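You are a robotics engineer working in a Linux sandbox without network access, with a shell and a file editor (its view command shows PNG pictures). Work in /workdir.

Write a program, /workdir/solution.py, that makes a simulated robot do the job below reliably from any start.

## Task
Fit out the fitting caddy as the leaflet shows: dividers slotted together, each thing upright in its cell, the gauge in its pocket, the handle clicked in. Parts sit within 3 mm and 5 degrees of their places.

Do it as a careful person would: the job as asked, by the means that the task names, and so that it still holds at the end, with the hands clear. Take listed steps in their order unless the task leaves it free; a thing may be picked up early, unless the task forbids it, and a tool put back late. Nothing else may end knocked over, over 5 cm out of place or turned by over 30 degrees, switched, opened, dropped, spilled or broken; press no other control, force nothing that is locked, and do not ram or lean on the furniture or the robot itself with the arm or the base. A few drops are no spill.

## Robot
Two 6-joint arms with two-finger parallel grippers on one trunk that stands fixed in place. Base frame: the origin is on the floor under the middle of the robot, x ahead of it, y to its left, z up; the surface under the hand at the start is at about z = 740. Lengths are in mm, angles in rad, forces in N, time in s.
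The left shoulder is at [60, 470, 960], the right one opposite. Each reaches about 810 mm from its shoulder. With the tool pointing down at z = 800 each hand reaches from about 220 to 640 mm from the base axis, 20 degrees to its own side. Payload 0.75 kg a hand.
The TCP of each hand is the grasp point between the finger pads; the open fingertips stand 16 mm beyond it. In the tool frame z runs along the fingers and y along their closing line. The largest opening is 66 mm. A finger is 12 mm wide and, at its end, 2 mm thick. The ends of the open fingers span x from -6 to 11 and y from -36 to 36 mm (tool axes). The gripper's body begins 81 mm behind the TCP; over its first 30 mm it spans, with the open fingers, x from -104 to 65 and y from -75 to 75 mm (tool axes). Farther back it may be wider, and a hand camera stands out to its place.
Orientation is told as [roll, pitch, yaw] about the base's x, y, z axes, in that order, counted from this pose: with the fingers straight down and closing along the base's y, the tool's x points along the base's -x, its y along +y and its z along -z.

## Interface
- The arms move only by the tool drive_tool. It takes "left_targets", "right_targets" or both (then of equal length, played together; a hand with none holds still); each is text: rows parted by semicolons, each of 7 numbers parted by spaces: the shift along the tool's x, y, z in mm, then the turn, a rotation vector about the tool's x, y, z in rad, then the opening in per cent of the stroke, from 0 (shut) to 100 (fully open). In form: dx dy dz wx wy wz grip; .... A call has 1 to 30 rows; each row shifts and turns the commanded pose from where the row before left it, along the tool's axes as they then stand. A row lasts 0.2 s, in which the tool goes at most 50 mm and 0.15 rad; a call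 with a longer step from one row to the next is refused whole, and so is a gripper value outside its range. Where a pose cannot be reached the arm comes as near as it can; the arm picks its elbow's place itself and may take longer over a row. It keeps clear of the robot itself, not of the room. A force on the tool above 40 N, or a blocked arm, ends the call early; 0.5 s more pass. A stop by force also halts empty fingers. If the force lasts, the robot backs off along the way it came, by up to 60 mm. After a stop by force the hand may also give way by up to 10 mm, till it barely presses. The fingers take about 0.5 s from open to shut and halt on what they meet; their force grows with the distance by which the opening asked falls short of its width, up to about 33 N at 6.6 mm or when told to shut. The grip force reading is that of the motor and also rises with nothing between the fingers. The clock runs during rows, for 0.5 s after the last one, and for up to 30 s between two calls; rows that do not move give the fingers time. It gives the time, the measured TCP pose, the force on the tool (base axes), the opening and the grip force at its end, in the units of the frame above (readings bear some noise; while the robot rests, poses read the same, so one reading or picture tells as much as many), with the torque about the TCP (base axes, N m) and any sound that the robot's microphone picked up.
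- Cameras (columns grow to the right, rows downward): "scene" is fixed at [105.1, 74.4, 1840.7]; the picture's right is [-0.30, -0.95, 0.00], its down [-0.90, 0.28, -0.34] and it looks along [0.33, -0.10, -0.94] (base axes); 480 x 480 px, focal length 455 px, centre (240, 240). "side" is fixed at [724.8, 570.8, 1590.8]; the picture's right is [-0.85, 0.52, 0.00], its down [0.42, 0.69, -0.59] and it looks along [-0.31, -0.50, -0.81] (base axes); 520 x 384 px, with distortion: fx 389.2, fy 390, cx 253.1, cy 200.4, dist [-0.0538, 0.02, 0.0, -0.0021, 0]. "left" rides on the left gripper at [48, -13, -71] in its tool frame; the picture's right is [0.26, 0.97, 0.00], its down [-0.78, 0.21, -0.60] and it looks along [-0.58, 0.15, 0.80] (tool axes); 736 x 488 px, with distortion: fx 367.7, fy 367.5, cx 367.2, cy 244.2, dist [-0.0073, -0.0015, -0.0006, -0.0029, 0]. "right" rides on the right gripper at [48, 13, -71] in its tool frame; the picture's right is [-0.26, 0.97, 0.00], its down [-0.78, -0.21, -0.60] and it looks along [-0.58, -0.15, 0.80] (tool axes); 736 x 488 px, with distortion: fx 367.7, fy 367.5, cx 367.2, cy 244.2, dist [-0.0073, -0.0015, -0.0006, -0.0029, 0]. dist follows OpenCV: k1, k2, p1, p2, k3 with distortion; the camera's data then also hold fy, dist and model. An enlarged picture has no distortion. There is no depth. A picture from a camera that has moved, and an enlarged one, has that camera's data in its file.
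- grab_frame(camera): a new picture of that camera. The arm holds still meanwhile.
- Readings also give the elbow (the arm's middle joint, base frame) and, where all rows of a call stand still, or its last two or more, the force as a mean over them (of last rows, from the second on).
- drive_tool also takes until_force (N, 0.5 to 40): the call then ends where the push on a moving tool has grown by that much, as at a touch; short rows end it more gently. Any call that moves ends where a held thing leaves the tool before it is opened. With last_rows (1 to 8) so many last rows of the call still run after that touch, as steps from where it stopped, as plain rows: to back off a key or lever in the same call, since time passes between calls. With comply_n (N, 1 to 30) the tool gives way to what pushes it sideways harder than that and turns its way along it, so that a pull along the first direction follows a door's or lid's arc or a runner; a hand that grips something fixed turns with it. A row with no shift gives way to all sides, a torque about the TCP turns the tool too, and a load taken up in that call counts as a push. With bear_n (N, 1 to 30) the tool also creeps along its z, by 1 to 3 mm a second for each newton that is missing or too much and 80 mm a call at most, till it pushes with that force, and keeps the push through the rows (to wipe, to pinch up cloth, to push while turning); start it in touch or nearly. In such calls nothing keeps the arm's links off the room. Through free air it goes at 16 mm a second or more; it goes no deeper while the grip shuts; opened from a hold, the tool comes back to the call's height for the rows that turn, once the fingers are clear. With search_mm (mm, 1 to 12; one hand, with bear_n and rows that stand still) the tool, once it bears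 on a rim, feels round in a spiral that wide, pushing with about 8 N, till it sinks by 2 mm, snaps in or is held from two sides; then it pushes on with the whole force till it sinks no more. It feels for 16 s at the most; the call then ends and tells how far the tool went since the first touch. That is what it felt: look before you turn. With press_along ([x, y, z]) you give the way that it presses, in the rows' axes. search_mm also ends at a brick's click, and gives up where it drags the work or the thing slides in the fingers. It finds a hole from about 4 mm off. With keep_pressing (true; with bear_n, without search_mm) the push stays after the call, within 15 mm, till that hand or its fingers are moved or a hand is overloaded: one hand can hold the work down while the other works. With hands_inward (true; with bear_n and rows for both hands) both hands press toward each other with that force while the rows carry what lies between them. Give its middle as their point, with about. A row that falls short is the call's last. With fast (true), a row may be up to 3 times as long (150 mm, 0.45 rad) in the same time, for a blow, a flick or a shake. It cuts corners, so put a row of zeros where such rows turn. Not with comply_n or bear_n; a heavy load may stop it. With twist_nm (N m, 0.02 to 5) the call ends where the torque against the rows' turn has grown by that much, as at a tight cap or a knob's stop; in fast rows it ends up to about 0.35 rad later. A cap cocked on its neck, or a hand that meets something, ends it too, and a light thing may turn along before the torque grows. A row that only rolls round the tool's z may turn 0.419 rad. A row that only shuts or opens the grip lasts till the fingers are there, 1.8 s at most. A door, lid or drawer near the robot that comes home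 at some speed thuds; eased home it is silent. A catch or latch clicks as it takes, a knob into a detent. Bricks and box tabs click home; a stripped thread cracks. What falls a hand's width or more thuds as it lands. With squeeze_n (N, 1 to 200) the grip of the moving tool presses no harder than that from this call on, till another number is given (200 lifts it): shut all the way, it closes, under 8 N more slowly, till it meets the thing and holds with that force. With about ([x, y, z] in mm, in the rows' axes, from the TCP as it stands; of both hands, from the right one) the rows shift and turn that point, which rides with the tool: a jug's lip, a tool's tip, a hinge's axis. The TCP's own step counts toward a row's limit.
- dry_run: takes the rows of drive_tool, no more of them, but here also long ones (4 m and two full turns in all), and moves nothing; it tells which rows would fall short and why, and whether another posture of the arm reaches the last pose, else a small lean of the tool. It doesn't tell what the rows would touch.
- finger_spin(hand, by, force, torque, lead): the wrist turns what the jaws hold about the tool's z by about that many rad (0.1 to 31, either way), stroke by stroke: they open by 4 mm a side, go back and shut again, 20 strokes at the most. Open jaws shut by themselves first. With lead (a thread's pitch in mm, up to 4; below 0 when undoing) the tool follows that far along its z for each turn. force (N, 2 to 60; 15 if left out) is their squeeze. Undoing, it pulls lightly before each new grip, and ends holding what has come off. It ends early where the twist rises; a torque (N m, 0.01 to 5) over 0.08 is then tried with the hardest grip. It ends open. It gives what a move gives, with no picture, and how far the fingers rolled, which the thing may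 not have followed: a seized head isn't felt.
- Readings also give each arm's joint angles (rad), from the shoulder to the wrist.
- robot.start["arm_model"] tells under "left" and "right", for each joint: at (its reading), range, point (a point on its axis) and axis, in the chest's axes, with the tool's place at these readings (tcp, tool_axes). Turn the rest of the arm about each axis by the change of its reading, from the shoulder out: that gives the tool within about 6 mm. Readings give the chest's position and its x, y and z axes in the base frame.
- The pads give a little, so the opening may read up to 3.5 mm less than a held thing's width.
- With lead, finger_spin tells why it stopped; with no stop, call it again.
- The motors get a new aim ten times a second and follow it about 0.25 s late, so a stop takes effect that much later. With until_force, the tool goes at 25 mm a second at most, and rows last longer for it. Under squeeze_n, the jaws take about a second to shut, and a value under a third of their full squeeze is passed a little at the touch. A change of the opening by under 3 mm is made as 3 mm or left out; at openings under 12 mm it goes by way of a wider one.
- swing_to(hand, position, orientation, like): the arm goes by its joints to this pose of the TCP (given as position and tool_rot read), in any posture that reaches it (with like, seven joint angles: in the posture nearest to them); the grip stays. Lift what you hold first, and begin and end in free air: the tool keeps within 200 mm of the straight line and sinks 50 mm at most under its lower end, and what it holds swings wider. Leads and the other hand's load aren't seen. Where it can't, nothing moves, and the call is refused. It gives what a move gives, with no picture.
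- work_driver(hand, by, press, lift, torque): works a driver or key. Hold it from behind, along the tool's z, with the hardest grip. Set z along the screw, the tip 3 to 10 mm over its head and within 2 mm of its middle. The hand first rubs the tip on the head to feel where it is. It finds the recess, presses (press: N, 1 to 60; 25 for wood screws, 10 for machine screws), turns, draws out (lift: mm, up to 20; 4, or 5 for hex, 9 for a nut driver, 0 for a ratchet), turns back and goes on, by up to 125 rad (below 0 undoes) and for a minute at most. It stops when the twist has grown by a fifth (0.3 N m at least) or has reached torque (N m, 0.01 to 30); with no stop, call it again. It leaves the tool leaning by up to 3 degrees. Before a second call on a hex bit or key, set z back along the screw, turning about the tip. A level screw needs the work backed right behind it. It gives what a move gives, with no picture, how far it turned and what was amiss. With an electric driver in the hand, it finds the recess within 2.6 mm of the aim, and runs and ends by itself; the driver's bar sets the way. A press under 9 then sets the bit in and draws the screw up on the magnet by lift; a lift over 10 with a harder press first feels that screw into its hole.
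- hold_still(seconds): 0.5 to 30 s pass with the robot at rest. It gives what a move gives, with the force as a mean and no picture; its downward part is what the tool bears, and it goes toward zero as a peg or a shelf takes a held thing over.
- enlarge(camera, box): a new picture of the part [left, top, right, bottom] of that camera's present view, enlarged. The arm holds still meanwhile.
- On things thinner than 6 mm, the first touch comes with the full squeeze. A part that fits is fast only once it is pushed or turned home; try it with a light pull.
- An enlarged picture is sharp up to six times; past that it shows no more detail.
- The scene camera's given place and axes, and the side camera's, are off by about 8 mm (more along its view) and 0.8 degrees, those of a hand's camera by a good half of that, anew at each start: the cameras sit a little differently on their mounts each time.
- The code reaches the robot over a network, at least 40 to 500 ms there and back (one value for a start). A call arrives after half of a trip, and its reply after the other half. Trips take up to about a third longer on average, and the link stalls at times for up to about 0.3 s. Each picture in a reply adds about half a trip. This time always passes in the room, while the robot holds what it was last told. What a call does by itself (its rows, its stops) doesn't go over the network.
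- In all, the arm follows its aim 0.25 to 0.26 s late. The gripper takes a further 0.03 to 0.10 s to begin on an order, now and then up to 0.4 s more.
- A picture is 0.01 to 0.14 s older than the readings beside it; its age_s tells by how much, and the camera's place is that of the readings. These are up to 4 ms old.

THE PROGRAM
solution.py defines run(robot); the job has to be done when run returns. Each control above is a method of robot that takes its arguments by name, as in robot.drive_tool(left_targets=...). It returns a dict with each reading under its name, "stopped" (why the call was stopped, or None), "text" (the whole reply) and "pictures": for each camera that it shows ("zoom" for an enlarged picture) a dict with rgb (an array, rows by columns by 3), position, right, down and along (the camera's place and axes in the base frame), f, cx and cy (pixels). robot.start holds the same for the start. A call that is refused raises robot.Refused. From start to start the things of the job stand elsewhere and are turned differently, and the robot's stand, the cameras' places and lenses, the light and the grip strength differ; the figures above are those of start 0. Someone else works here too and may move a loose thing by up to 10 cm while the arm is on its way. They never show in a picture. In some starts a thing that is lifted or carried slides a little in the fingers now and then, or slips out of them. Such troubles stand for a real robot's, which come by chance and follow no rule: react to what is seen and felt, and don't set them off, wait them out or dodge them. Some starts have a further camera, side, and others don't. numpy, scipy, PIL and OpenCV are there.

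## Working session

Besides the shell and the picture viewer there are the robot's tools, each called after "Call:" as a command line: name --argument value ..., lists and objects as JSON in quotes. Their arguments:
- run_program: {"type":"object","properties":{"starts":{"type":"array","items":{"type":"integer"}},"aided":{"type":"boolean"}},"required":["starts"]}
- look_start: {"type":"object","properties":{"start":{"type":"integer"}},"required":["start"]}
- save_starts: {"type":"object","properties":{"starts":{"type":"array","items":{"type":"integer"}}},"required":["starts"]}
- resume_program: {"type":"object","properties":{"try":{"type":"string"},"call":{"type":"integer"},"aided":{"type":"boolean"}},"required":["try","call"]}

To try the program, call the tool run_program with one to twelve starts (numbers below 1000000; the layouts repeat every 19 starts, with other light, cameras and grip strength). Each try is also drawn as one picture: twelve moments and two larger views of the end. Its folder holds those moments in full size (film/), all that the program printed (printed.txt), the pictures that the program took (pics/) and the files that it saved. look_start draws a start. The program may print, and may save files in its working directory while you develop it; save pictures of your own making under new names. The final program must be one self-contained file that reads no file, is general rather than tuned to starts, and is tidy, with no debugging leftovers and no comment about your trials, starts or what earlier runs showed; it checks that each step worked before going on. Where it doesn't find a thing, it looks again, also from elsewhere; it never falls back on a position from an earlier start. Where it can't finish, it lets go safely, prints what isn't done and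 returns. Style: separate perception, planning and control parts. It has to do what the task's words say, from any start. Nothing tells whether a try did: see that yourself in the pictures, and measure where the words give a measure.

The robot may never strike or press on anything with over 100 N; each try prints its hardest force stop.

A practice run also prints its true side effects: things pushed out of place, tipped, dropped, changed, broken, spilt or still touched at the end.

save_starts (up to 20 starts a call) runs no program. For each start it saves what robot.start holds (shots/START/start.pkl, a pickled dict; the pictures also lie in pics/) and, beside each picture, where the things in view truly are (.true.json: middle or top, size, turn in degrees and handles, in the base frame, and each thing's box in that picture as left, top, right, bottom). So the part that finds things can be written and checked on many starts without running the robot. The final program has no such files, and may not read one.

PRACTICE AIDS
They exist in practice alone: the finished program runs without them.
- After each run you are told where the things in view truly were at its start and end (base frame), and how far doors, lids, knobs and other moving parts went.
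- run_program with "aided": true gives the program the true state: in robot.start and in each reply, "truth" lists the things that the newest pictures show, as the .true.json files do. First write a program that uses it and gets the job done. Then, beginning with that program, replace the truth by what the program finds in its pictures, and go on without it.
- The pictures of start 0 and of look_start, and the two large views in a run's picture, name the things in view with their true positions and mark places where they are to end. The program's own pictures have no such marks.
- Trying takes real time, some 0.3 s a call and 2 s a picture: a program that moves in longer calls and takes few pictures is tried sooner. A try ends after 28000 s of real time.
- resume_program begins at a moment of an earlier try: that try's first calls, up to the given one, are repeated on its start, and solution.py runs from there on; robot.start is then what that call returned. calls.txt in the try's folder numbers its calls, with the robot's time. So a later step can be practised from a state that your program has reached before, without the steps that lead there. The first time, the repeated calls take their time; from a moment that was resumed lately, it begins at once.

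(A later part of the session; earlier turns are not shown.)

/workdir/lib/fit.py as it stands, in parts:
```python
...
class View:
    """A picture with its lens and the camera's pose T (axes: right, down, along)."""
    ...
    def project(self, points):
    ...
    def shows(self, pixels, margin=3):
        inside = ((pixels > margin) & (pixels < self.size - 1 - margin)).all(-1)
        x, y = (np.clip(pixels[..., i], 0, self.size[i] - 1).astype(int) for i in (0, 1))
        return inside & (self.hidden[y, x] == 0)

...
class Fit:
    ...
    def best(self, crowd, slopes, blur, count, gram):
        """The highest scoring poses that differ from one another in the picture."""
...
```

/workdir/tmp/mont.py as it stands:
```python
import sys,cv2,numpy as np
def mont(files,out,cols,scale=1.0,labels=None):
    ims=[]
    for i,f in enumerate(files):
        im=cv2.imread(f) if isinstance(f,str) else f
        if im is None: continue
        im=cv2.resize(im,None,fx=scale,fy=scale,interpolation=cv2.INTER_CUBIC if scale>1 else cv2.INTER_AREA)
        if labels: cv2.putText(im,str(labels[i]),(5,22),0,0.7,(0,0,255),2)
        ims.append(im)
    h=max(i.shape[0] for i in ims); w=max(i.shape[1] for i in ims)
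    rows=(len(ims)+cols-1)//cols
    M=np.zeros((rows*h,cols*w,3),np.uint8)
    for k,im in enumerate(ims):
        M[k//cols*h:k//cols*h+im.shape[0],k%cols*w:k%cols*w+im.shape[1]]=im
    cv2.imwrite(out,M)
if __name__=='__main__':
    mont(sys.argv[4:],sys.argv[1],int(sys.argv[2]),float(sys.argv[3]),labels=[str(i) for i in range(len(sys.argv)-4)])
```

Call:
run_program --starts '[20,21,22,23,24,25,26,27,28]'

```text
start 20: the program ran to its end; ended at 16 s after 19 calls; force stops 0; side effects: none; picture: runs/008_start20/film.png
truly, at the start (base frame, mm): fitting caddy middle [402.0, 47.0, 758.0], turned -92.0 degrees; long divider middle [555.0, 300.0, 760.0], turned -87.0 degrees; long divider middle [681.0, 307.0, 760.0], turned -87.0 degrees; short divider middle [513.0, 298.0, 760.0], turned -87.0 degrees; short divider middle [597.0, 302.0, 760.0], turned -87.0 degrees; short divider middle [639.0, 305.0, 760.0], turned -87.0 degrees; hem gauge middle [471.0, 296.0, 762.0], turned -87.0 degrees; thread reel middle [535.0, -151.0, 767.0], turned 120.0 degrees; thread reel middle [505.0, -234.0, 767.0], turned -74.0 degrees; thread reel middle [553.0, -448.0, 767.0], turned 138.0 degrees; thread reel middle [343.0, -261.0, 767.0], turned 129.0 degrees; thread reel middle [440.0, -166.0, 767.0], turned 27.0 degrees; thread reel middle [618.0, -327.0, 767.0], turned -140.0 degrees; needle case middle [540.0, -74.0, 768.0], turned -117.0 degrees; button pot middle [348.0, -326.0, 764.0], turned 166.0 degrees; pincushion middle [455.0, -354.0, 765.0], turned 44.0 degrees
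truly, at the end (base frame, mm): fitting caddy middle [402.0, 47.0, 758.0], turned -92.0 degrees; long divider middle [555.0, 300.0, 760.0], turned -87.0 degrees; long divider middle [681.0, 307.0, 760.0], turned -87.0 degrees; short divider middle [513.0, 298.0, 760.0], turned -87.0 degrees; short divider middle [597.0, 302.0, 760.0], turned -87.0 degrees; short divider middle [639.0, 305.0, 760.0], turned -87.0 degrees; hem gauge middle [471.0, 296.0, 762.0], turned -87.0 degrees; thread reel middle [535.0, -151.0, 767.0], turned 120.0 degrees; thread reel middle [505.0, -234.0, 767.0], turned -74.0 degrees; thread reel middle [553.0, -448.0, 767.0], turned 138.0 degrees; thread reel middle [343.0, -261.0, 767.0], turned 129.0 degrees; thread reel middle [440.0, -166.0, 767.0], turned 27.0 degrees; thread reel middle [618.0, -327.0, 767.0], turned -140.0 degrees; needle case middle [540.0, -74.0, 768.0], turned -117.0 degrees; button pot middle [348.0, -326.0, 764.0], turned 166.0 degrees; pincushion middle [455.0, -354.0, 765.0], turned 44.0 degrees
['scene', 'right', 'left', 'side']

start 21: the program ran to its end; ended at 13 s after 19 calls; force stops 0; side effects: none; picture: runs/008_start21/film.png
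truly, at the start (base frame, mm): fitting caddy middle [412.0, 59.0, 758.0], turned -79.0 degrees; long divider middle [428.0, 351.0, 760.0], turned -93.0 degrees; long divider middle [554.0, 343.0, 760.0], turned -93.0 degrees; short divider middle [386.0, 353.0, 760.0], turned -93.0 degrees; short divider middle [470.0, 348.0, 760.0], turned -93.0 degrees; short divider middle [512.0, 346.0, 760.0], turned -93.0 degrees; hem gauge middle [344.0, 356.0, 762.0], turned -93.0 degrees; thread reel middle [630.0, -432.0, 767.0], turned -121.0 degrees; thread reel middle [615.0, -120.0, 767.0], turned 39.0 degrees; thread reel middle [623.0, -311.0, 767.0], turned -133.0 degrees; thread reel middle [502.0, -134.0, 767.0], turned 121.0 degrees; thread reel middle [453.0, -288.0, 767.0], turned 143.0 degrees; thread reel middle [427.0, -405.0, 767.0], turned -30.0 degrees; needle case middle [335.0, -417.0, 768.0], turned -84.0 degrees; button pot middle [540.0, -237.0, 764.0], turned -27.0 degrees; pincushion middle [399.0, -161.0, 765.0], turned 91.0 degrees
truly, at the end (base frame, mm): fitting caddy middle [412.0, 59.0, 758.0], turned -79.0 degrees; long divider middle [428.0, 351.0, 760.0], turned -93.0 degrees; long divider middle [554.0, 343.0, 760.0], turned -93.0 degrees; short divider middle [386.0, 353.0, 760.0], turned -93.0 degrees; short divider middle [470.0, 348.0, 760.0], turned -93.0 degrees; short divider middle [512.0, 346.0, 760.0], turned -93.0 degrees; hem gauge middle [344.0, 356.0, 762.0], turned -93.0 degrees; thread reel middle [630.0, -432.0, 767.0], turned -121.0 degrees; thread reel middle [615.0, -120.0, 767.0], turned 39.0 degrees; thread reel middle [623.0, -311.0, 767.0], turned -133.0 degrees; thread reel middle [502.0, -134.0, 767.0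], turned 121.0 degrees; thread reel middle [453.0, -288.0, 767.0], turned 143.0 degrees; thread reel middle [427.0, -405.0, 767.0], turned -30.0 degrees; needle case middle [335.0, -417.0, 768.0], turned -84.0 degrees; button pot middle [540.0, -237.0, 764.0], turned -27.0 degrees; pincushion middle [399.0, -161.0, 765.0], turned 91.0 degrees
['scene', 'right', 'left', 'side']

start 22: the program ran to its end; ended at 13 s after 19 calls; force stops 0; side effects: none; picture: runs/008_start22/film.png
truly, at the start (base frame, mm): fitting caddy middle [447.0, 79.0, 758.0], turned -81.0 degrees; long divider middle [485.0, 361.0, 760.0], turned -81.0 degrees; long divider middle [609.0, 381.0, 760.0], turned -81.0 degrees; short divider middle [443.0, 354.0, 760.0], turned -81.0 degrees; short divider middle [526.0, 367.0, 760.0], turned -81.0 degrees; short divider middle [568.0, 374.0, 760.0], turned -81.0 degrees; hem gauge middle [402.0, 347.0, 762.0], turned -81.0 degrees; thread reel middle [574.0, -387.0, 767.0], turned -103.0 degrees; thread reel middle [606.0, -149.0, 767.0], turned -94.0 degrees; thread reel middle [373.0, -390.0, 767.0], turned 123.0 degrees; thread reel middle [310.0, -135.0, 767.0], turned -103.0 degrees; thread reel middle [592.0, -250.0, 767.0], turned 156.0 degrees; thread reel middle [313.0, -200.0, 767.0], turned 118.0 degrees; needle case middle [523.0, -240.0, 768.0], turned -152.0 degrees; button pot middle [404.0, -465.0, 764.0], turned 86.0 degrees; pincushion middle [398.0, -150.0, 765.0], turned -2.0 degrees
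truly, at the end (base frame, mm): fitting caddy middle [447.0, 79.0, 758.0], turned -81.0 degrees; long divider middle [485.0, 361.0, 760.0], turned -81.0 degrees; long divider middle [609.0, 381.0, 760.0], turned -81.0 degrees; short divider middle [443.0, 354.0, 760.0], turned -81.0 degrees; short divider middle [526.0, 367.0, 760.0], turned -81.0 degrees; short divider middle [568.0, 374.0, 760.0], turned -81.0 degrees; hem gauge middle [402.0, 347.0, 762.0], turned -81.0 degrees; thread reel middle [574.0, -387.0, 767.0], turned -103.0 degrees; thread reel middle [606.0, -149.0, 767.0], turned -94.0 degrees; thread reel middle [373.0, -390.0, 767.0], turned 123.0 degrees; thread reel middle [310.0, -135.0, 767.0], turned -103.0 degrees; thread reel middle [592.0, -250.0, 767.0], turned 156.0 degrees; thread reel middle [313.0, -200.0, 767.0], turned 118.0 degrees; needle case middle [523.0, -240.0, 768.0], turned -152.0 degrees; button pot middle [404.0, -465.0, 764.0], turned 86.0 degrees; pincushion middle [398.0, -150.0, 765.0], turned -2.0 degrees
['scene', 'right', 'left', 'side']

start 23: the program ran to its end; ended at 18 s after 19 calls; force stops 0; side effects: none; picture: runs/008_start23/film.png
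truly, at the start (base frame, mm): fitting caddy middle [363.0, 118.0, 758.0], turned 105.0 degrees; long divider middle [394.0, 444.0, 760.0], turned -101.0 degrees; long divider middle [518.0, 421.0, 760.0], turned -101.0 degrees; short divider middle [353.0, 452.0, 760.0], turned -101.0 degrees; short divider middle [435.0, 436.0, 760.0], turned -101.0 degrees; short divider middle [477.0, 428.0, 760.0], turned -101.0 degrees; hem gauge middle [311.0, 459.0, 762.0], turned -101.0 degrees; thread reel middle [414.0, -75.0, 767.0], turned 28.0 degrees; thread reel middle [383.0, -152.0, 767.0], turned -58.0 degrees; thread reel middle [559.0, -117.0, 767.0], turned 137.0 degrees; thread reel middle [575.0, -346.0, 767.0], turned 99.0 degrees; thread reel middle [285.0, -141.0, 767.0], turned 25.0 degrees; thread reel middle [500.0, -328.0, 767.0], turned -9.0 degrees; needle case middle [430.0, -288.0, 768.0], turned -119.0 degrees; button pot middle [649.0, -345.0, 764.0], turned -51.0 degrees; pincushion middle [613.0, -202.0, 765.0], turned -90.0 degrees
truly, at the end (base frame, mm): fitting caddy middle [363.0, 118.0, 758.0], turned 105.0 degrees; long divider middle [394.0, 444.0, 760.0], turned -101.0 degrees; long divider middle [518.0, 421.0, 760.0], turned -101.0 degrees; short divider middle [353.0, 452.0, 760.0], turned -101.0 degrees; short divider middle [435.0, 436.0, 760.0], turned -101.0 degrees; short divider middle [477.0, 428.0, 760.0], turned -101.0 degrees; hem gauge middle [311.0, 459.0, 762.0], turned -101.0 degrees; thread reel middle [414.0, -75.0, 767.0], turned 28.0 degrees; thread reel middle [383.0, -152.0, 767.0], turned -58.0 degrees; thread reel middle [559.0, -117.0, 767.0], turned 137.0 degrees; thread reel middle [575.0, -346.0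, 767.0], turned 99.0 degrees; thread reel middle [285.0, -141.0, 767.0], turned 25.0 degrees; thread reel middle [500.0, -328.0, 767.0], turned -9.0 degrees; needle case middle [430.0, -288.0, 768.0], turned -119.0 degrees; button pot middle [649.0, -345.0, 764.0], turned -51.0 degrees; pincushion middle [613.0, -202.0, 765.0], turned -90.0 degrees
['scene', 'right', 'left', 'side']

start 24: the program ran to its end; ended at 17 s after 19 calls; force stops 0; side effects: none; picture: runs/008_start24/film.png
truly, at the start (base frame, mm): fitting caddy middle [485.0, 11.0, 758.0], turned -94.0 degrees; long divider middle [532.0, 288.0, 760.0], turned -73.0 degrees; long divider middle [653.0, 324.0, 760.0], turned -73.0 degrees; short divider middle [492.0, 276.0, 760.0], turned -73.0 degrees; short divider middle [572.0, 300.0, 760.0], turned -73.0 degrees; short divider middle [613.0, 312.0, 760.0], turned -73.0 degrees; hem gauge middle [452.0, 264.0, 762.0], turned -73.0 degrees; thread reel middle [379.0, -396.0, 767.0], turned 166.0 degrees; thread reel middle [366.0, -181.0, 767.0], turned -147.0 degrees; thread reel middle [633.0, -154.0, 767.0], turned 9.0 degrees; thread reel middle [649.0, -416.0, 767.0], turned -53.0 degrees; thread reel middle [398.0, -299.0, 767.0], turned 140.0 degrees; thread reel middle [566.0, -322.0, 767.0], turned -168.0 degrees; needle case middle [507.0, -270.0, 768.0], turned 176.0 degrees; button pot middle [462.0, -478.0, 764.0], turned -104.0 degrees; pincushion middle [537.0, -444.0, 765.0], turned 119.0 degrees
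truly, at the end (base frame, mm): fitting caddy middle [485.0, 11.0, 758.0], turned -94.0 degrees; long divider middle [532.0, 288.0, 760.0], turned -73.0 degrees; long divider middle [653.0, 324.0, 760.0], turned -73.0 degrees; short divider middle [492.0, 276.0, 760.0], turned -73.0 degrees; short divider middle [572.0, 300.0, 760.0], turned -73.0 degrees; short divider middle [613.0, 312.0, 760.0], turned -73.0 degrees; hem gauge middle [452.0, 264.0, 762.0], turned -73.0 degrees; thread reel middle [379.0, -396.0, 767.0], turned 166.0 degrees; thread reel middle [366.0, -181.0, 767.0], turned -147.0 degrees; thread reel middle [633.0, -154.0, 767.0], turned 9.0 degrees; thread reel middle [649.0, -416.0, 767.0], turned -53.0 degrees; thread reel middle [398.0, -299.0, 767.0], turned 140.0 degrees; thread reel middle [566.0, -322.0, 767.0], turned -168.0 degrees; needle case middle [507.0, -270.0, 768.0], turned 176.0 degrees; button pot middle [462.0, -478.0, 764.0], turned -104.0 degrees; pincushion middle [537.0, -444.0, 765.0], turned 119.0 degrees
['scene', 'right', 'left', 'side']

start 25: the program ran to its end; ended at 17 s after 19 calls; force stops 0; side effects: none; picture: runs/008_start25/film.png
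truly, at the start (base frame, mm): fitting caddy middle [435.0, 82.0, 758.0], turned 90.0 degrees; long divider middle [501.0, 386.0, 760.0], turned -111.0 degrees; long divider middle [618.0, 340.0, 760.0], turned -111.0 degrees; short divider middle [462.0, 401.0, 760.0], turned -111.0 degrees; short divider middle [540.0, 371.0, 760.0], turned -111.0 degrees; short divider middle [579.0, 355.0, 760.0], turned -111.0 degrees; hem gauge middle [423.0, 416.0, 762.0], turned -111.0 degrees; thread reel middle [475.0, -342.0, 767.0], turned 22.0 degrees; thread reel middle [555.0, -387.0, 767.0], turned -30.0 degrees; thread reel middle [353.0, -170.0, 767.0], turned -40.0 degrees; thread reel middle [397.0, -103.0, 767.0], turned -117.0 degrees; thread reel middle [335.0, -399.0, 767.0], turned -91.0 degrees; thread reel middle [597.0, -224.0, 767.0], turned 85.0 degrees; needle case middle [504.0, -181.0, 768.0], turned 166.0 degrees; button pot middle [395.0, -234.0, 764.0], turned -98.0 degrees; pincushion middle [393.0, -364.0, 765.0], turned -95.0 degrees
truly, at the end (base frame, mm): fitting caddy middle [435.0, 82.0, 758.0], turned 90.0 degrees; long divider middle [501.0, 386.0, 760.0], turned -111.0 degrees; long divider middle [618.0, 340.0, 760.0], turned -111.0 degrees; short divider middle [462.0, 401.0, 760.0], turned -111.0 degrees; short divider middle [540.0, 371.0, 760.0], turned -111.0 degrees; short divider middle [579.0, 355.0, 760.0], turned -111.0 degrees; hem gauge middle [423.0, 416.0, 762.0], turned -111.0 degrees; thread reel middle [475.0, -342.0, 767.0], turned 22.0 degrees; thread reel middle [555.0, -387.0, 767.0], turned -30.0 degrees; thread reel middle [353.0, -170.0, 767.0], turned -40.0 degrees; thread reel middle [397.0, -103.0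, 767.0], turned -117.0 degrees; thread reel middle [335.0, -399.0, 767.0], turned -91.0 degrees; thread reel middle [597.0, -224.0, 767.0], turned 85.0 degrees; needle case middle [504.0, -181.0, 768.0], turned 166.0 degrees; button pot middle [395.0, -234.0, 764.0], turned -98.0 degrees; pincushion middle [393.0, -364.0, 765.0], turned -95.0 degrees
['scene', 'right', 'left', 'side']

start 26: the program ran to its end; ended at 17 s after 19 calls; force stops 0; side effects: none; picture: runs/008_start26/film.png
truly, at the start (base frame, mm): fitting caddy middle [415.0, 133.0, 758.0], turned -93.0 degrees; long divider middle [493.0, 432.0, 760.0], turned -107.0 degrees; long divider middle [614.0, 396.0, 760.0], turned -107.0 degrees; short divider middle [453.0, 445.0, 760.0], turned -107.0 degrees; short divider middle [533.0, 420.0, 760.0], turned -107.0 degrees; short divider middle [573.0, 408.0, 760.0], turned -107.0 degrees; hem gauge middle [413.0, 457.0, 762.0], turned -107.0 degrees; thread reel middle [250.0, -406.0, 767.0], turned -100.0 degrees; thread reel middle [453.0, -91.0, 767.0], turned -160.0 degrees; thread reel middle [318.0, -169.0, 767.0], turned -144.0 degrees; thread reel middle [400.0, -430.0, 767.0], turned 69.0 degrees; thread reel middle [273.0, -96.0, 767.0], turned -98.0 degrees; thread reel middle [597.0, -346.0, 767.0], turned -172.0 degrees; needle case middle [525.0, -217.0, 768.0], turned -35.0 degrees; button pot middle [513.0, -80.0, 764.0], turned -8.0 degrees; pincushion middle [406.0, -317.0, 765.0], turned -111.0 degrees
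truly, at the end (base frame, mm): fitting caddy middle [415.0, 133.0, 758.0], turned -93.0 degrees; long divider middle [493.0, 432.0, 760.0], turned -107.0 degrees; long divider middle [614.0, 396.0, 760.0], turned -107.0 degrees; short divider middle [453.0, 445.0, 760.0], turned -107.0 degrees; short divider middle [533.0, 420.0, 760.0], turned -107.0 degrees; short divider middle [573.0, 408.0, 760.0], turned -107.0 degrees; hem gauge middle [413.0, 457.0, 762.0], turned -107.0 degrees; thread reel middle [250.0, -406.0, 767.0], turned -100.0 degrees; thread reel middle [453.0, -91.0, 767.0], turned -160.0 degrees; thread reel middle [318.0, -169.0, 767.0], turned -144.0 degrees; thread reel middle [400.0, -430.0, 767.0], turned 69.0 degrees; thread reel middle [273.0, -96.0, 767.0], turned -98.0 degrees; thread reel middle [597.0, -346.0, 767.0], turned -172.0 degrees; needle case middle [525.0, -217.0, 768.0], turned -35.0 degrees; button pot middle [513.0, -80.0, 764.0], turned -8.0 degrees; pincushion middle [406.0, -317.0, 765.0], turned -111.0 degrees
['scene', 'right', 'left', 'side']

start 27: the program ran to its end; ended at 15 s after 19 calls; force stops 0; side effects: none; picture: runs/008_start27/film.png
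truly, at the start (base frame, mm): fitting caddy middle [444.0, -15.0, 758.0], turned -91.0 degrees; long divider middle [398.0, 247.0, 760.0], turned -69.0 degrees; long divider middle [516.0, 292.0, 760.0], turned -69.0 degrees; short divider middle [359.0, 232.0, 760.0], turned -69.0 degrees; short divider middle [437.0, 262.0, 760.0], turned -69.0 degrees; short divider middle [477.0, 277.0, 760.0], turned -69.0 degrees; hem gauge middle [320.0, 217.0, 762.0], turned -69.0 degrees; thread reel middle [433.0, -417.0, 767.0], turned -46.0 degrees; thread reel middle [469.0, -302.0, 767.0], turned -161.0 degrees; thread reel middle [620.0, -556.0, 767.0], turned -93.0 degrees; thread reel middle [593.0, -458.0, 767.0], turned 97.0 degrees; thread reel middle [337.0, -216.0, 767.0], turned -83.0 degrees; thread reel middle [442.0, -209.0, 767.0], turned -179.0 degrees; needle case middle [634.0, -220.0, 768.0], turned -38.0 degrees; button pot middle [670.0, -468.0, 764.0], turned 108.0 degrees; pincushion middle [564.0, -384.0, 765.0], turned -76.0 degrees
truly, at the end (base frame, mm): fitting caddy middle [444.0, -15.0, 758.0], turned -91.0 degrees; long divider middle [398.0, 247.0, 760.0], turned -69.0 degrees; long divider middle [516.0, 292.0, 760.0], turned -69.0 degrees; short divider middle [359.0, 232.0, 760.0], turned -69.0 degrees; short divider middle [437.0, 262.0, 760.0], turned -69.0 degrees; short divider middle [477.0, 277.0, 760.0], turned -69.0 degrees; hem gauge middle [320.0, 217.0, 762.0], turned -69.0 degrees; thread reel middle [433.0, -417.0, 767.0], turned -46.0 degrees; thread reel middle [469.0, -302.0, 767.0], turned -161.0 degrees; thread reel middle [620.0, -556.0, 767.0], turned -93.0 degrees; thread reel middle [593.0, -458.0, 767.0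], turned 97.0 degrees; thread reel middle [337.0, -216.0, 767.0], turned -83.0 degrees; thread reel middle [442.0, -209.0, 767.0], turned -179.0 degrees; needle case middle [634.0, -220.0, 768.0], turned -38.0 degrees; button pot middle [670.0, -468.0, 764.0], turned 108.0 degrees; pincushion middle [564.0, -384.0, 765.0], turned -76.0 degrees
['scene', 'right', 'left', 'side']

start 28: the program ran to its end; ended at 18 s after 19 calls; force stops 0; side effects: none; picture: runs/008_start28/film.png
truly, at the start (base frame, mm): fitting caddy middle [417.0, 117.0, 758.0], turned -91.0 degrees; long divider middle [434.0, 404.0, 760.0], turned -80.0 degrees; long divider middle [558.0, 426.0, 760.0], turned -80.0 degrees; short divider middle [393.0, 397.0, 760.0], turned -80.0 degrees; short divider middle [475.0, 412.0, 760.0], turned -80.0 degrees; short divider middle [517.0, 419.0, 760.0], turned -80.0 degrees; hem gauge middle [351.0, 390.0, 762.0], turned -80.0 degrees; thread reel middle [442.0, -236.0, 767.0], turned 150.0 degrees; thread reel middle [286.0, -289.0, 767.0], turned 59.0 degrees; thread reel middle [464.0, -317.0, 767.0], turned -176.0 degrees; thread reel middle [390.0, -417.0, 767.0], turned -134.0 degrees; thread reel middle [513.0, -223.0, 767.0], turned -86.0 degrees; thread reel middle [583.0, -354.0, 767.0], turned -4.0 degrees; needle case middle [439.0, -143.0, 768.0], turned -100.0 degrees; button pot middle [598.0, -88.0, 764.0], turned -100.0 degrees; pincushion middle [600.0, -271.0, 765.0], turned -176.0 degrees
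truly, at the end (base frame, mm): fitting caddy middle [417.0, 117.0, 758.0], turned -91.0 degrees; long divider middle [434.0, 404.0, 760.0], turned -80.0 degrees; long divider middle [558.0, 426.0, 760.0], turned -80.0 degrees; short divider middle [393.0, 397.0, 760.0], turned -80.0 degrees; short divider middle [475.0, 412.0, 760.0], turned -80.0 degrees; short divider middle [517.0, 419.0, 760.0], turned -80.0 degrees; hem gauge middle [351.0, 390.0, 762.0], turned -80.0 degrees; thread reel middle [442.0, -236.0, 767.0], turned 150.0 degrees; thread reel middle [286.0, -289.0, 767.0], turned 59.0 degrees; thread reel middle [464.0, -317.0, 767.0], turned -176.0 degrees; thread reel middle [390.0, -417.0, 767.0], turned -134.0 degrees; thread reel middle [513.0, -223.0, 767.0], turned -86.0 degrees; thread reel middle [583.0, -354.0, 767.0], turned -4.0 degrees; needle case middle [439.0, -143.0, 768.0], turned -100.0 degrees; button pot middle [598.0, -88.0, 764.0], turned -100.0 degrees; pincushion middle [600.0, -271.0, 765.0], turned -176.0 degrees
['scene', 'right', 'left', 'side']
```

Call:
run_program --starts '[29,30,31,32,33,34,35,36,37]'

```text
start 29: the program ran to its end; ended at 12 s after 19 calls; force stops 0; side effects: none; picture: runs/009_start29/film.png
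truly, at the start (base frame, mm): fitting caddy middle [429.0, 60.0, 758.0], turned -91.0 degrees; long divider middle [514.0, 319.0, 760.0], turned -68.0 degrees; long divider middle [630.0, 366.0, 760.0], turned -68.0 degrees; short divider middle [475.0, 303.0, 760.0], turned -68.0 degrees; short divider middle [553.0, 334.0, 760.0], turned -68.0 degrees; short divider middle [591.0, 350.0, 760.0], turned -68.0 degrees; hem gauge middle [436.0, 287.0, 762.0], turned -68.0 degrees; thread reel middle [503.0, -472.0, 767.0], turned -63.0 degrees; thread reel middle [354.0, -302.0, 767.0], turned -52.0 degrees; thread reel middle [574.0, -311.0, 767.0], turned -140.0 degrees; thread reel middle [470.0, -145.0, 767.0], turned -90.0 degrees; thread reel middle [441.0, -207.0, 767.0], turned -23.0 degrees; thread reel middle [370.0, -371.0, 767.0], turned 45.0 degrees; needle case middle [539.0, -219.0, 768.0], turned -17.0 degrees; button pot middle [467.0, -316.0, 764.0], turned -176.0 degrees; pincushion middle [500.0, -386.0, 765.0], turned 172.0 degrees
truly, at the end (base frame, mm): fitting caddy middle [429.0, 60.0, 758.0], turned -91.0 degrees; long divider middle [514.0, 319.0, 760.0], turned -68.0 degrees; long divider middle [630.0, 366.0, 760.0], turned -68.0 degrees; short divider middle [475.0, 303.0, 760.0], turned -68.0 degrees; short divider middle [553.0, 334.0, 760.0], turned -68.0 degrees; short divider middle [591.0, 350.0, 760.0], turned -68.0 degrees; hem gauge middle [436.0, 287.0, 762.0], turned -68.0 degrees; thread reel middle [503.0, -472.0, 767.0], turned -63.0 degrees; thread reel middle [354.0, -302.0, 767.0], turned -52.0 degrees; thread reel middle [574.0, -311.0, 767.0], turned -140.0 degrees; thread reel middle [470.0, -145.0, 767.0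], turned -90.0 degrees; thread reel middle [441.0, -207.0, 767.0], turned -23.0 degrees; thread reel middle [370.0, -371.0, 767.0], turned 45.0 degrees; needle case middle [539.0, -219.0, 768.0], turned -17.0 degrees; button pot middle [467.0, -316.0, 764.0], turned -176.0 degrees; pincushion middle [500.0, -386.0, 765.0], turned 172.0 degrees
['scene', 'right', 'left', 'side']

start 30: the program ran to its end; ended at 13 s after 19 calls; force stops 0; side effects: none; picture: runs/009_start30/film.png
truly, at the start (base frame, mm): fitting caddy middle [415.0, 110.0, 758.0], turned -88.0 degrees; long divider middle [383.0, 387.0, 760.0], turned -93.0 degrees; long divider middle [509.0, 380.0, 760.0], turned -93.0 degrees; short divider middle [341.0, 389.0, 760.0], turned -93.0 degrees; short divider middle [425.0, 385.0, 760.0], turned -93.0 degrees; short divider middle [467.0, 383.0, 760.0], turned -93.0 degrees; hem gauge middle [299.0, 391.0, 762.0], turned -93.0 degrees; thread reel middle [392.0, -338.0, 767.0], turned -101.0 degrees; thread reel middle [279.0, -435.0, 767.0], turned -83.0 degrees; thread reel middle [377.0, -172.0, 767.0], turned 26.0 degrees; thread reel middle [472.0, -97.0, 767.0], turned -126.0 degrees; thread reel middle [266.0, 41.0, 767.0], turned 127.0 degrees; thread reel middle [312.0, -314.0, 767.0], turned 28.0 degrees; needle case middle [259.0, -75.0, 768.0], turned -65.0 degrees; button pot middle [592.0, -308.0, 764.0], turned -66.0 degrees; pincushion middle [476.0, -426.0, 765.0], turned -91.0 degrees
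truly, at the end (base frame, mm): fitting caddy middle [415.0, 110.0, 758.0], turned -88.0 degrees; long divider middle [383.0, 387.0, 760.0], turned -93.0 degrees; long divider middle [509.0, 380.0, 760.0], turned -93.0 degrees; short divider middle [341.0, 389.0, 760.0], turned -93.0 degrees; short divider middle [425.0, 385.0, 760.0], turned -93.0 degrees; short divider middle [467.0, 383.0, 760.0], turned -93.0 degrees; hem gauge middle [299.0, 391.0, 762.0], turned -93.0 degrees; thread reel middle [392.0, -338.0, 767.0], turned -101.0 degrees; thread reel middle [279.0, -435.0, 767.0], turned -83.0 degrees; thread reel middle [377.0, -172.0, 767.0], turned 26.0 degrees; thread reel middle [472.0, -97.0, 767.0], turned -126.0 degrees; thread reel middle [266.0, 41.0, 767.0], turned 127.0 degrees; thread reel middle [312.0, -314.0, 767.0], turned 28.0 degrees; needle case middle [259.0, -75.0, 768.0], turned -65.0 degrees; button pot middle [592.0, -308.0, 764.0], turned -66.0 degrees; pincushion middle [476.0, -426.0, 765.0], turned -91.0 degrees
['scene', 'right', 'left', 'side']

start 31: the program ran to its end; ended at 15 s after 19 calls; force stops 0; side effects: none; picture: runs/009_start31/film.png
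truly, at the start (base frame, mm): fitting caddy middle [415.0, 77.0, 758.0], turned -86.0 degrees; long divider middle [496.0, 363.0, 760.0], turned -70.0 degrees; long divider middle [615.0, 406.0, 760.0], turned -70.0 degrees; short divider middle [457.0, 349.0, 760.0], turned -70.0 degrees; short divider middle [536.0, 377.0, 760.0], turned -70.0 degrees; short divider middle [575.0, 392.0, 760.0], turned -70.0 degrees; hem gauge middle [417.0, 335.0, 762.0], turned -70.0 degrees; thread reel middle [531.0, -408.0, 767.0], turned 8.0 degrees; thread reel middle [475.0, -250.0, 767.0], turned 102.0 degrees; thread reel middle [382.0, -430.0, 767.0], turned -110.0 degrees; thread reel middle [637.0, -166.0, 767.0], turned -119.0 degrees; thread reel middle [314.0, -175.0, 767.0], turned 3.0 degrees; thread reel middle [615.0, -454.0, 767.0], turned -167.0 degrees; needle case middle [322.0, -463.0, 768.0], turned -75.0 degrees; button pot middle [506.0, -102.0, 764.0], turned -89.0 degrees; pincushion middle [555.0, -241.0, 765.0], turned 59.0 degrees
truly, at the end (base frame, mm): fitting caddy middle [415.0, 77.0, 758.0], turned -86.0 degrees; long divider middle [496.0, 363.0, 760.0], turned -70.0 degrees; long divider middle [615.0, 406.0, 760.0], turned -70.0 degrees; short divider middle [457.0, 349.0, 760.0], turned -70.0 degrees; short divider middle [536.0, 377.0, 760.0], turned -70.0 degrees; short divider middle [575.0, 392.0, 760.0], turned -70.0 degrees; hem gauge middle [417.0, 335.0, 762.0], turned -70.0 degrees; thread reel middle [531.0, -408.0, 767.0], turned 8.0 degrees; thread reel middle [475.0, -250.0, 767.0], turned 102.0 degrees; thread reel middle [382.0, -430.0, 767.0], turned -110.0 degrees; thread reel middle [637.0, -166.0, 767.0],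 turned -119.0 degrees; thread reel middle [314.0, -175.0, 767.0], turned 3.0 degrees; thread reel middle [615.0, -454.0, 767.0], turned -167.0 degrees; needle case middle [322.0, -463.0, 768.0], turned -75.0 degrees; button pot middle [506.0, -102.0, 764.0], turned -89.0 degrees; pincushion middle [555.0, -241.0, 765.0], turned 59.0 degrees
['scene', 'right', 'left', 'side']

start 32: the program ran to its end; ended at 15 s after 19 calls; force stops 0; side effects: none; picture: runs/009_start32/film.png
truly, at the start (base frame, mm): fitting caddy middle [443.0, 19.0, 758.0], turned -92.0 degrees; long divider middle [467.0, 307.0, 760.0], turned -100.0 degrees; long divider middle [591.0, 286.0, 760.0], turned -100.0 degrees; short divider middle [425.0, 314.0, 760.0], turned -100.0 degrees; short divider middle [508.0, 300.0, 760.0], turned -100.0 degrees; short divider middle [549.0, 293.0, 760.0], turned -100.0 degrees; hem gauge middle [384.0, 321.0, 762.0], turned -100.0 degrees; thread reel middle [558.0, -344.0, 767.0], turned -86.0 degrees; thread reel middle [379.0, -436.0, 767.0], turned 55.0 degrees; thread reel middle [320.0, -287.0, 767.0], turned -124.0 degrees; thread reel middle [482.0, -468.0, 767.0], turned -75.0 degrees; thread reel middle [475.0, -405.0, 767.0], turned 52.0 degrees; thread reel middle [546.0, -446.0, 767.0], turned -89.0 degrees; needle case middle [397.0, -251.0, 768.0], turned -14.0 degrees; button pot middle [549.0, -204.0, 764.0], turned -129.0 degrees; pincushion middle [324.0, -199.0, 765.0], turned -127.0 degrees
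truly, at the end (base frame, mm): fitting caddy middle [443.0, 19.0, 758.0], turned -92.0 degrees; long divider middle [467.0, 307.0, 760.0], turned -100.0 degrees; long divider middle [591.0, 286.0, 760.0], turned -100.0 degrees; short divider middle [425.0, 314.0, 760.0], turned -100.0 degrees; short divider middle [508.0, 300.0, 760.0], turned -100.0 degrees; short divider middle [549.0, 293.0, 760.0], turned -100.0 degrees; hem gauge middle [384.0, 321.0, 762.0], turned -100.0 degrees; thread reel middle [558.0, -344.0, 767.0], turned -86.0 degrees; thread reel middle [379.0, -436.0, 767.0], turned 55.0 degrees; thread reel middle [320.0, -287.0, 767.0], turned -124.0 degrees; thread reel middle [482.0, -468.0, 767.0], turned -75.0 degrees; thread reel middle [475.0, -405.0, 767.0], turned 52.0 degrees; thread reel middle [546.0, -446.0, 767.0], turned -89.0 degrees; needle case middle [397.0, -251.0, 768.0], turned -14.0 degrees; button pot middle [549.0, -204.0, 764.0], turned -129.0 degrees; pincushion middle [324.0, -199.0, 765.0], turned -127.0 degrees
['scene', 'right', 'left', 'side']

start 33: the program ran to its end; ended at 17 s after 19 calls; force stops 0; side effects: none; picture: runs/009_start33/film.png
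truly, at the start (base frame, mm): fitting caddy middle [466.0, 63.0, 758.0], turned -88.0 degrees; long divider middle [520.0, 329.0, 760.0], turned -93.0 degrees; long divider middle [646.0, 322.0, 760.0], turned -93.0 degrees; short divider middle [478.0, 331.0, 760.0], turned -93.0 degrees; short divider middle [562.0, 327.0, 760.0], turned -93.0 degrees; short divider middle [604.0, 324.0, 760.0], turned -93.0 degrees; hem gauge middle [436.0, 334.0, 762.0], turned -93.0 degrees; thread reel middle [313.0, -431.0, 767.0], turned 96.0 degrees; thread reel middle [307.0, -327.0, 767.0], turned 38.0 degrees; thread reel middle [382.0, -305.0, 767.0], turned 137.0 degrees; thread reel middle [445.0, -221.0, 767.0], turned -164.0 degrees; thread reel middle [431.0, -121.0, 767.0], turned -17.0 degrees; thread reel middle [593.0, -179.0, 767.0], turned -154.0 degrees; needle case middle [625.0, -317.0, 768.0], turned 73.0 degrees; button pot middle [561.0, -416.0, 764.0], turned -32.0 degrees; pincushion middle [558.0, -322.0, 765.0], turned -18.0 degrees
truly, at the end (base frame, mm): fitting caddy middle [466.0, 63.0, 758.0], turned -88.0 degrees; long divider middle [520.0, 329.0, 760.0], turned -93.0 degrees; long divider middle [646.0, 322.0, 760.0], turned -93.0 degrees; short divider middle [478.0, 331.0, 760.0], turned -93.0 degrees; short divider middle [562.0, 327.0, 760.0], turned -93.0 degrees; short divider middle [604.0, 324.0, 760.0], turned -93.0 degrees; hem gauge middle [436.0, 334.0, 762.0], turned -93.0 degrees; thread reel middle [313.0, -431.0, 767.0], turned 96.0 degrees; thread reel middle [307.0, -327.0, 767.0], turned 38.0 degrees; thread reel middle [382.0, -305.0, 767.0], turned 137.0 degrees; thread reel middle [445.0, -221.0, 767.0],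 turned -164.0 degrees; thread reel middle [431.0, -121.0, 767.0], turned -17.0 degrees; thread reel middle [593.0, -179.0, 767.0], turned -154.0 degrees; needle case middle [625.0, -317.0, 768.0], turned 73.0 degrees; button pot middle [561.0, -416.0, 764.0], turned -32.0 degrees; pincushion middle [558.0, -322.0, 765.0], turned -18.0 degrees
['scene', 'right', 'left', 'side']

start 34: the program ran to its end; ended at 13 s after 19 calls; force stops 0; side effects: none; picture: runs/009_start34/film.png
truly, at the start (base frame, mm): fitting caddy middle [453.0, 103.0, 758.0], turned -97.0 degrees; long divider middle [585.0, 449.0, 760.0], turned -100.0 degrees; long divider middle [710.0, 428.0, 760.0], turned -100.0 degrees; short divider middle [544.0, 456.0, 760.0], turned -100.0 degrees; short divider middle [627.0, 442.0, 760.0], turned -100.0 degrees; short divider middle [668.0, 435.0, 760.0], turned -100.0 degrees; hem gauge middle [503.0, 463.0, 762.0], turned -100.0 degrees; thread reel middle [328.0, -274.0, 767.0], turned 6.0 degrees; thread reel middle [305.0, -372.0, 767.0], turned -30.0 degrees; thread reel middle [442.0, -264.0, 767.0], turned 136.0 degrees; thread reel middle [525.0, -110.0, 767.0], turned 82.0 degrees; thread reel middle [590.0, -116.0, 767.0], turned 50.0 degrees; thread reel middle [586.0, -187.0, 767.0], turned 2.0 degrees; needle case middle [497.0, -336.0, 768.0], turned -71.0 degrees; button pot middle [609.0, -256.0, 764.0], turned -139.0 degrees; pincushion middle [621.0, -323.0, 765.0], turned -98.0 degrees
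truly, at the end (base frame, mm): fitting caddy middle [453.0, 103.0, 758.0], turned -97.0 degrees; long divider middle [585.0, 449.0, 760.0], turned -100.0 degrees; long divider middle [710.0, 428.0, 760.0], turned -100.0 degrees; short divider middle [544.0, 456.0, 760.0], turned -100.0 degrees; short divider middle [627.0, 442.0, 760.0], turned -100.0 degrees; short divider middle [668.0, 435.0, 760.0], turned -100.0 degrees; hem gauge middle [503.0, 463.0, 762.0], turned -100.0 degrees; thread reel middle [328.0, -274.0, 767.0], turned 6.0 degrees; thread reel middle [305.0, -372.0, 767.0], turned -30.0 degrees; thread reel middle [442.0, -264.0, 767.0], turned 136.0 degrees; thread reel middle [525.0, -110.0, 767.0], turned 82.0 degrees; thread reel middle [590.0, -116.0, 767.0], turned 50.0 degrees; thread reel middle [586.0, -187.0, 767.0], turned 2.0 degrees; needle case middle [497.0, -336.0, 768.0], turned -71.0 degrees; button pot middle [609.0, -256.0, 764.0], turned -139.0 degrees; pincushion middle [621.0, -323.0, 765.0], turned -98.0 degrees
['scene', 'right', 'left', 'side']

start 35: the program ran to its end; ended at 19 s after 19 calls; force stops 0; side effects: none; picture: runs/009_start35/film.png
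truly, at the start (base frame, mm): fitting caddy middle [419.0, 97.0, 758.0], turned 90.0 degrees; long divider middle [464.0, 392.0, 760.0], turned -81.0 degrees; long divider middle [588.0, 413.0, 760.0], turned -81.0 degrees; short divider middle [422.0, 386.0, 760.0], turned -81.0 degrees; short divider middle [505.0, 399.0, 760.0], turned -81.0 degrees; short divider middle [547.0, 406.0, 760.0], turned -81.0 degrees; hem gauge middle [381.0, 379.0, 762.0], turned -81.0 degrees; thread reel middle [545.0, -404.0, 767.0], turned 15.0 degrees; thread reel middle [412.0, -372.0, 767.0], turned -165.0 degrees; thread reel middle [592.0, -237.0, 767.0], turned 76.0 degrees; thread reel middle [333.0, -85.0, 767.0], turned 98.0 degrees; thread reel middle [431.0, -285.0, 767.0], turned -25.0 degrees; thread reel middle [613.0, -319.0, 767.0], turned -34.0 degrees; needle case middle [496.0, -154.0, 768.0], turned 24.0 degrees; button pot middle [464.0, -88.0, 764.0], turned -104.0 degrees; pincushion middle [313.0, -284.0, 765.0], turned 73.0 degrees
truly, at the end (base frame, mm): fitting caddy middle [419.0, 97.0, 758.0], turned 90.0 degrees; long divider middle [464.0, 392.0, 760.0], turned -81.0 degrees; long divider middle [588.0, 413.0, 760.0], turned -81.0 degrees; short divider middle [422.0, 386.0, 760.0], turned -81.0 degrees; short divider middle [505.0, 399.0, 760.0], turned -81.0 degrees; short divider middle [547.0, 406.0, 760.0], turned -81.0 degrees; hem gauge middle [381.0, 379.0, 762.0], turned -81.0 degrees; thread reel middle [545.0, -404.0, 767.0], turned 15.0 degrees; thread reel middle [412.0, -372.0, 767.0], turned -165.0 degrees; thread reel middle [592.0, -237.0, 767.0], turned 76.0 degrees; thread reel middle [333.0, -85.0, 767.0], turned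 98.0 degrees; thread reel middle [431.0, -285.0, 767.0], turned -25.0 degrees; thread reel middle [613.0, -319.0, 767.0], turned -34.0 degrees; needle case middle [496.0, -154.0, 768.0], turned 24.0 degrees; button pot middle [464.0, -88.0, 764.0], turned -104.0 degrees; pincushion middle [313.0, -284.0, 765.0], turned 73.0 degrees
['scene', 'right', 'left', 'side']

start 36: the program ran to its end; ended at 13 s after 19 calls; force stops 0; side effects: none; picture: runs/009_start36/film.png
truly, at the start (base frame, mm): fitting caddy middle [376.0, 72.0, 758.0], turned -101.0 degrees; long divider middle [475.0, 372.0, 760.0], turned -66.0 degrees; long divider middle [590.0, 423.0, 760.0], turned -66.0 degrees; short divider middle [437.0, 354.0, 760.0], turned -66.0 degrees; short divider middle [513.0, 389.0, 760.0], turned -66.0 degrees; short divider middle [552.0, 406.0, 760.0], turned -66.0 degrees; hem gauge middle [398.0, 337.0, 762.0], turned -66.0 degrees; thread reel middle [459.0, -500.0, 767.0], turned -178.0 degrees; thread reel middle [360.0, -323.0, 767.0], turned -87.0 degrees; thread reel middle [514.0, -228.0, 767.0], turned -93.0 degrees; thread reel middle [489.0, -135.0, 767.0], turned -32.0 degrees; thread reel middle [427.0, -269.0, 767.0], turned 117.0 degrees; thread reel middle [507.0, -309.0, 767.0], turned 72.0 degrees; needle case middle [547.0, -415.0, 768.0], turned -73.0 degrees; button pot middle [430.0, -351.0, 764.0], turned 111.0 degrees; pincushion middle [316.0, -457.0, 765.0], turned 12.0 degrees
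truly, at the end (base frame, mm): fitting caddy middle [376.0, 72.0, 758.0], turned -101.0 degrees; long divider middle [475.0, 372.0, 760.0], turned -66.0 degrees; long divider middle [590.0, 423.0, 760.0], turned -66.0 degrees; short divider middle [437.0, 354.0, 760.0], turned -66.0 degrees; short divider middle [513.0, 389.0, 760.0], turned -66.0 degrees; short divider middle [552.0, 406.0, 760.0], turned -66.0 degrees; hem gauge middle [398.0, 337.0, 762.0], turned -66.0 degrees; thread reel middle [459.0, -500.0, 767.0], turned -178.0 degrees; thread reel middle [360.0, -323.0, 767.0], turned -87.0 degrees; thread reel middle [514.0, -228.0, 767.0], turned -93.0 degrees; thread reel middle [489.0, -135.0, 767.0], turned -32.0 degrees; thread reel middle [427.0, -269.0, 767.0], turned 117.0 degrees; thread reel middle [507.0, -309.0, 767.0], turned 72.0 degrees; needle case middle [547.0, -415.0, 768.0], turned -73.0 degrees; button pot middle [430.0, -351.0, 764.0], turned 111.0 degrees; pincushion middle [316.0, -457.0, 765.0], turned 12.0 degrees
['scene', 'right', 'left', 'side']

start 37: the program ran to its end; ended at 15 s after 19 calls; force stops 0; side effects: none; picture: runs/009_start37/film.png
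truly, at the start (base frame, mm): fitting caddy middle [383.0, 141.0, 758.0], turned -92.0 degrees; long divider middle [534.0, 384.0, 760.0], turned -105.0 degrees; long divider middle [656.0, 351.0, 760.0], turned -105.0 degrees; short divider middle [493.0, 395.0, 760.0], turned -105.0 degrees; short divider middle [574.0, 373.0, 760.0], turned -105.0 degrees; short divider middle [615.0, 362.0, 760.0], turned -105.0 degrees; hem gauge middle [453.0, 406.0, 762.0], turned -105.0 degrees; thread reel middle [405.0, -352.0, 767.0], turned -29.0 degrees; thread reel middle [290.0, -38.0, 767.0], turned -10.0 degrees; thread reel middle [610.0, -123.0, 767.0], turned -92.0 degrees; thread reel middle [556.0, -119.0, 767.0], turned -101.0 degrees; thread reel middle [508.0, -319.0, 767.0], turned -88.0 degrees; thread reel middle [533.0, -397.0, 767.0], turned -107.0 degrees; needle case middle [412.0, -76.0, 768.0], turned -149.0 degrees; button pot middle [526.0, -231.0, 764.0], turned 7.0 degrees; pincushion middle [277.0, -343.0, 765.0], turned 130.0 degrees
truly, at the end (base frame, mm): fitting caddy middle [383.0, 141.0, 758.0], turned -92.0 degrees; long divider middle [534.0, 384.0, 760.0], turned -105.0 degrees; long divider middle [656.0, 351.0, 760.0], turned -105.0 degrees; short divider middle [493.0, 395.0, 760.0], turned -105.0 degrees; short divider middle [574.0, 373.0, 760.0], turned -105.0 degrees; short divider middle [615.0, 362.0, 760.0], turned -105.0 degrees; hem gauge middle [453.0, 406.0, 762.0], turned -105.0 degrees; thread reel middle [405.0, -352.0, 767.0], turned -29.0 degrees; thread reel middle [290.0, -38.0, 767.0], turned -10.0 degrees; thread reel middle [610.0, -123.0, 767.0], turned -92.0 degrees; thread reel middle [556.0, -119.0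, 767.0], turned -101.0 degrees; thread reel middle [508.0, -319.0, 767.0], turned -88.0 degrees; thread reel middle [533.0, -397.0, 767.0], turned -107.0 degrees; needle case middle [412.0, -76.0, 768.0], turned -149.0 degrees; button pot middle [526.0, -231.0, 764.0], turned 7.0 degrees; pincushion middle [277.0, -343.0, 765.0], turned 130.0 degrees
['scene', 'right', 'left', 'side']
```

```bash
cd /workdir
cat > tmp/ds.py <<'E'
import sys;sys.path.insert(0,'/workdir/lib')
from dev import *
def survey(n): return pickle.load(open(glob.glob(f'/workdir/runs/00[789]_start{n}/log.pkl')[0],'rb'))
E
python - <<'E'
import sys;sys.path.insert(0,'tmp')
from ds import *
out=[]
for n in range(19,38):
    L=survey(n);best=None
    for e in L:
        if e[0]=='zoom' or (e[0]=='pic'):
            v=View(e[-1]);F=v.image
            # leaflet plane approx: rectify at z=775
            if e[0]!='zoom': continue
            g=np.stack(np.meshgrid(np.arange(300,-400,-1.),np.arange(900,560,-1.)),-1)
            P=np.stack([g[...,1],g[...,0],740+(g[...,1]-640).clip(0)*.6],-1)
            uv=v.project(P);ok=v.shows(uv)
            im=cv2.remap(v.rgb,uv.astype(np.float32),None,cv2.INTER_CUBIC)
            if best is None: best=im*0
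            best[ok]=im[ok]
    out.append(best[::1,:,::-1])
mont(out,'tmp/a.png',4,.7,list(range(19,38)))
E
```

```text
(no output)
```

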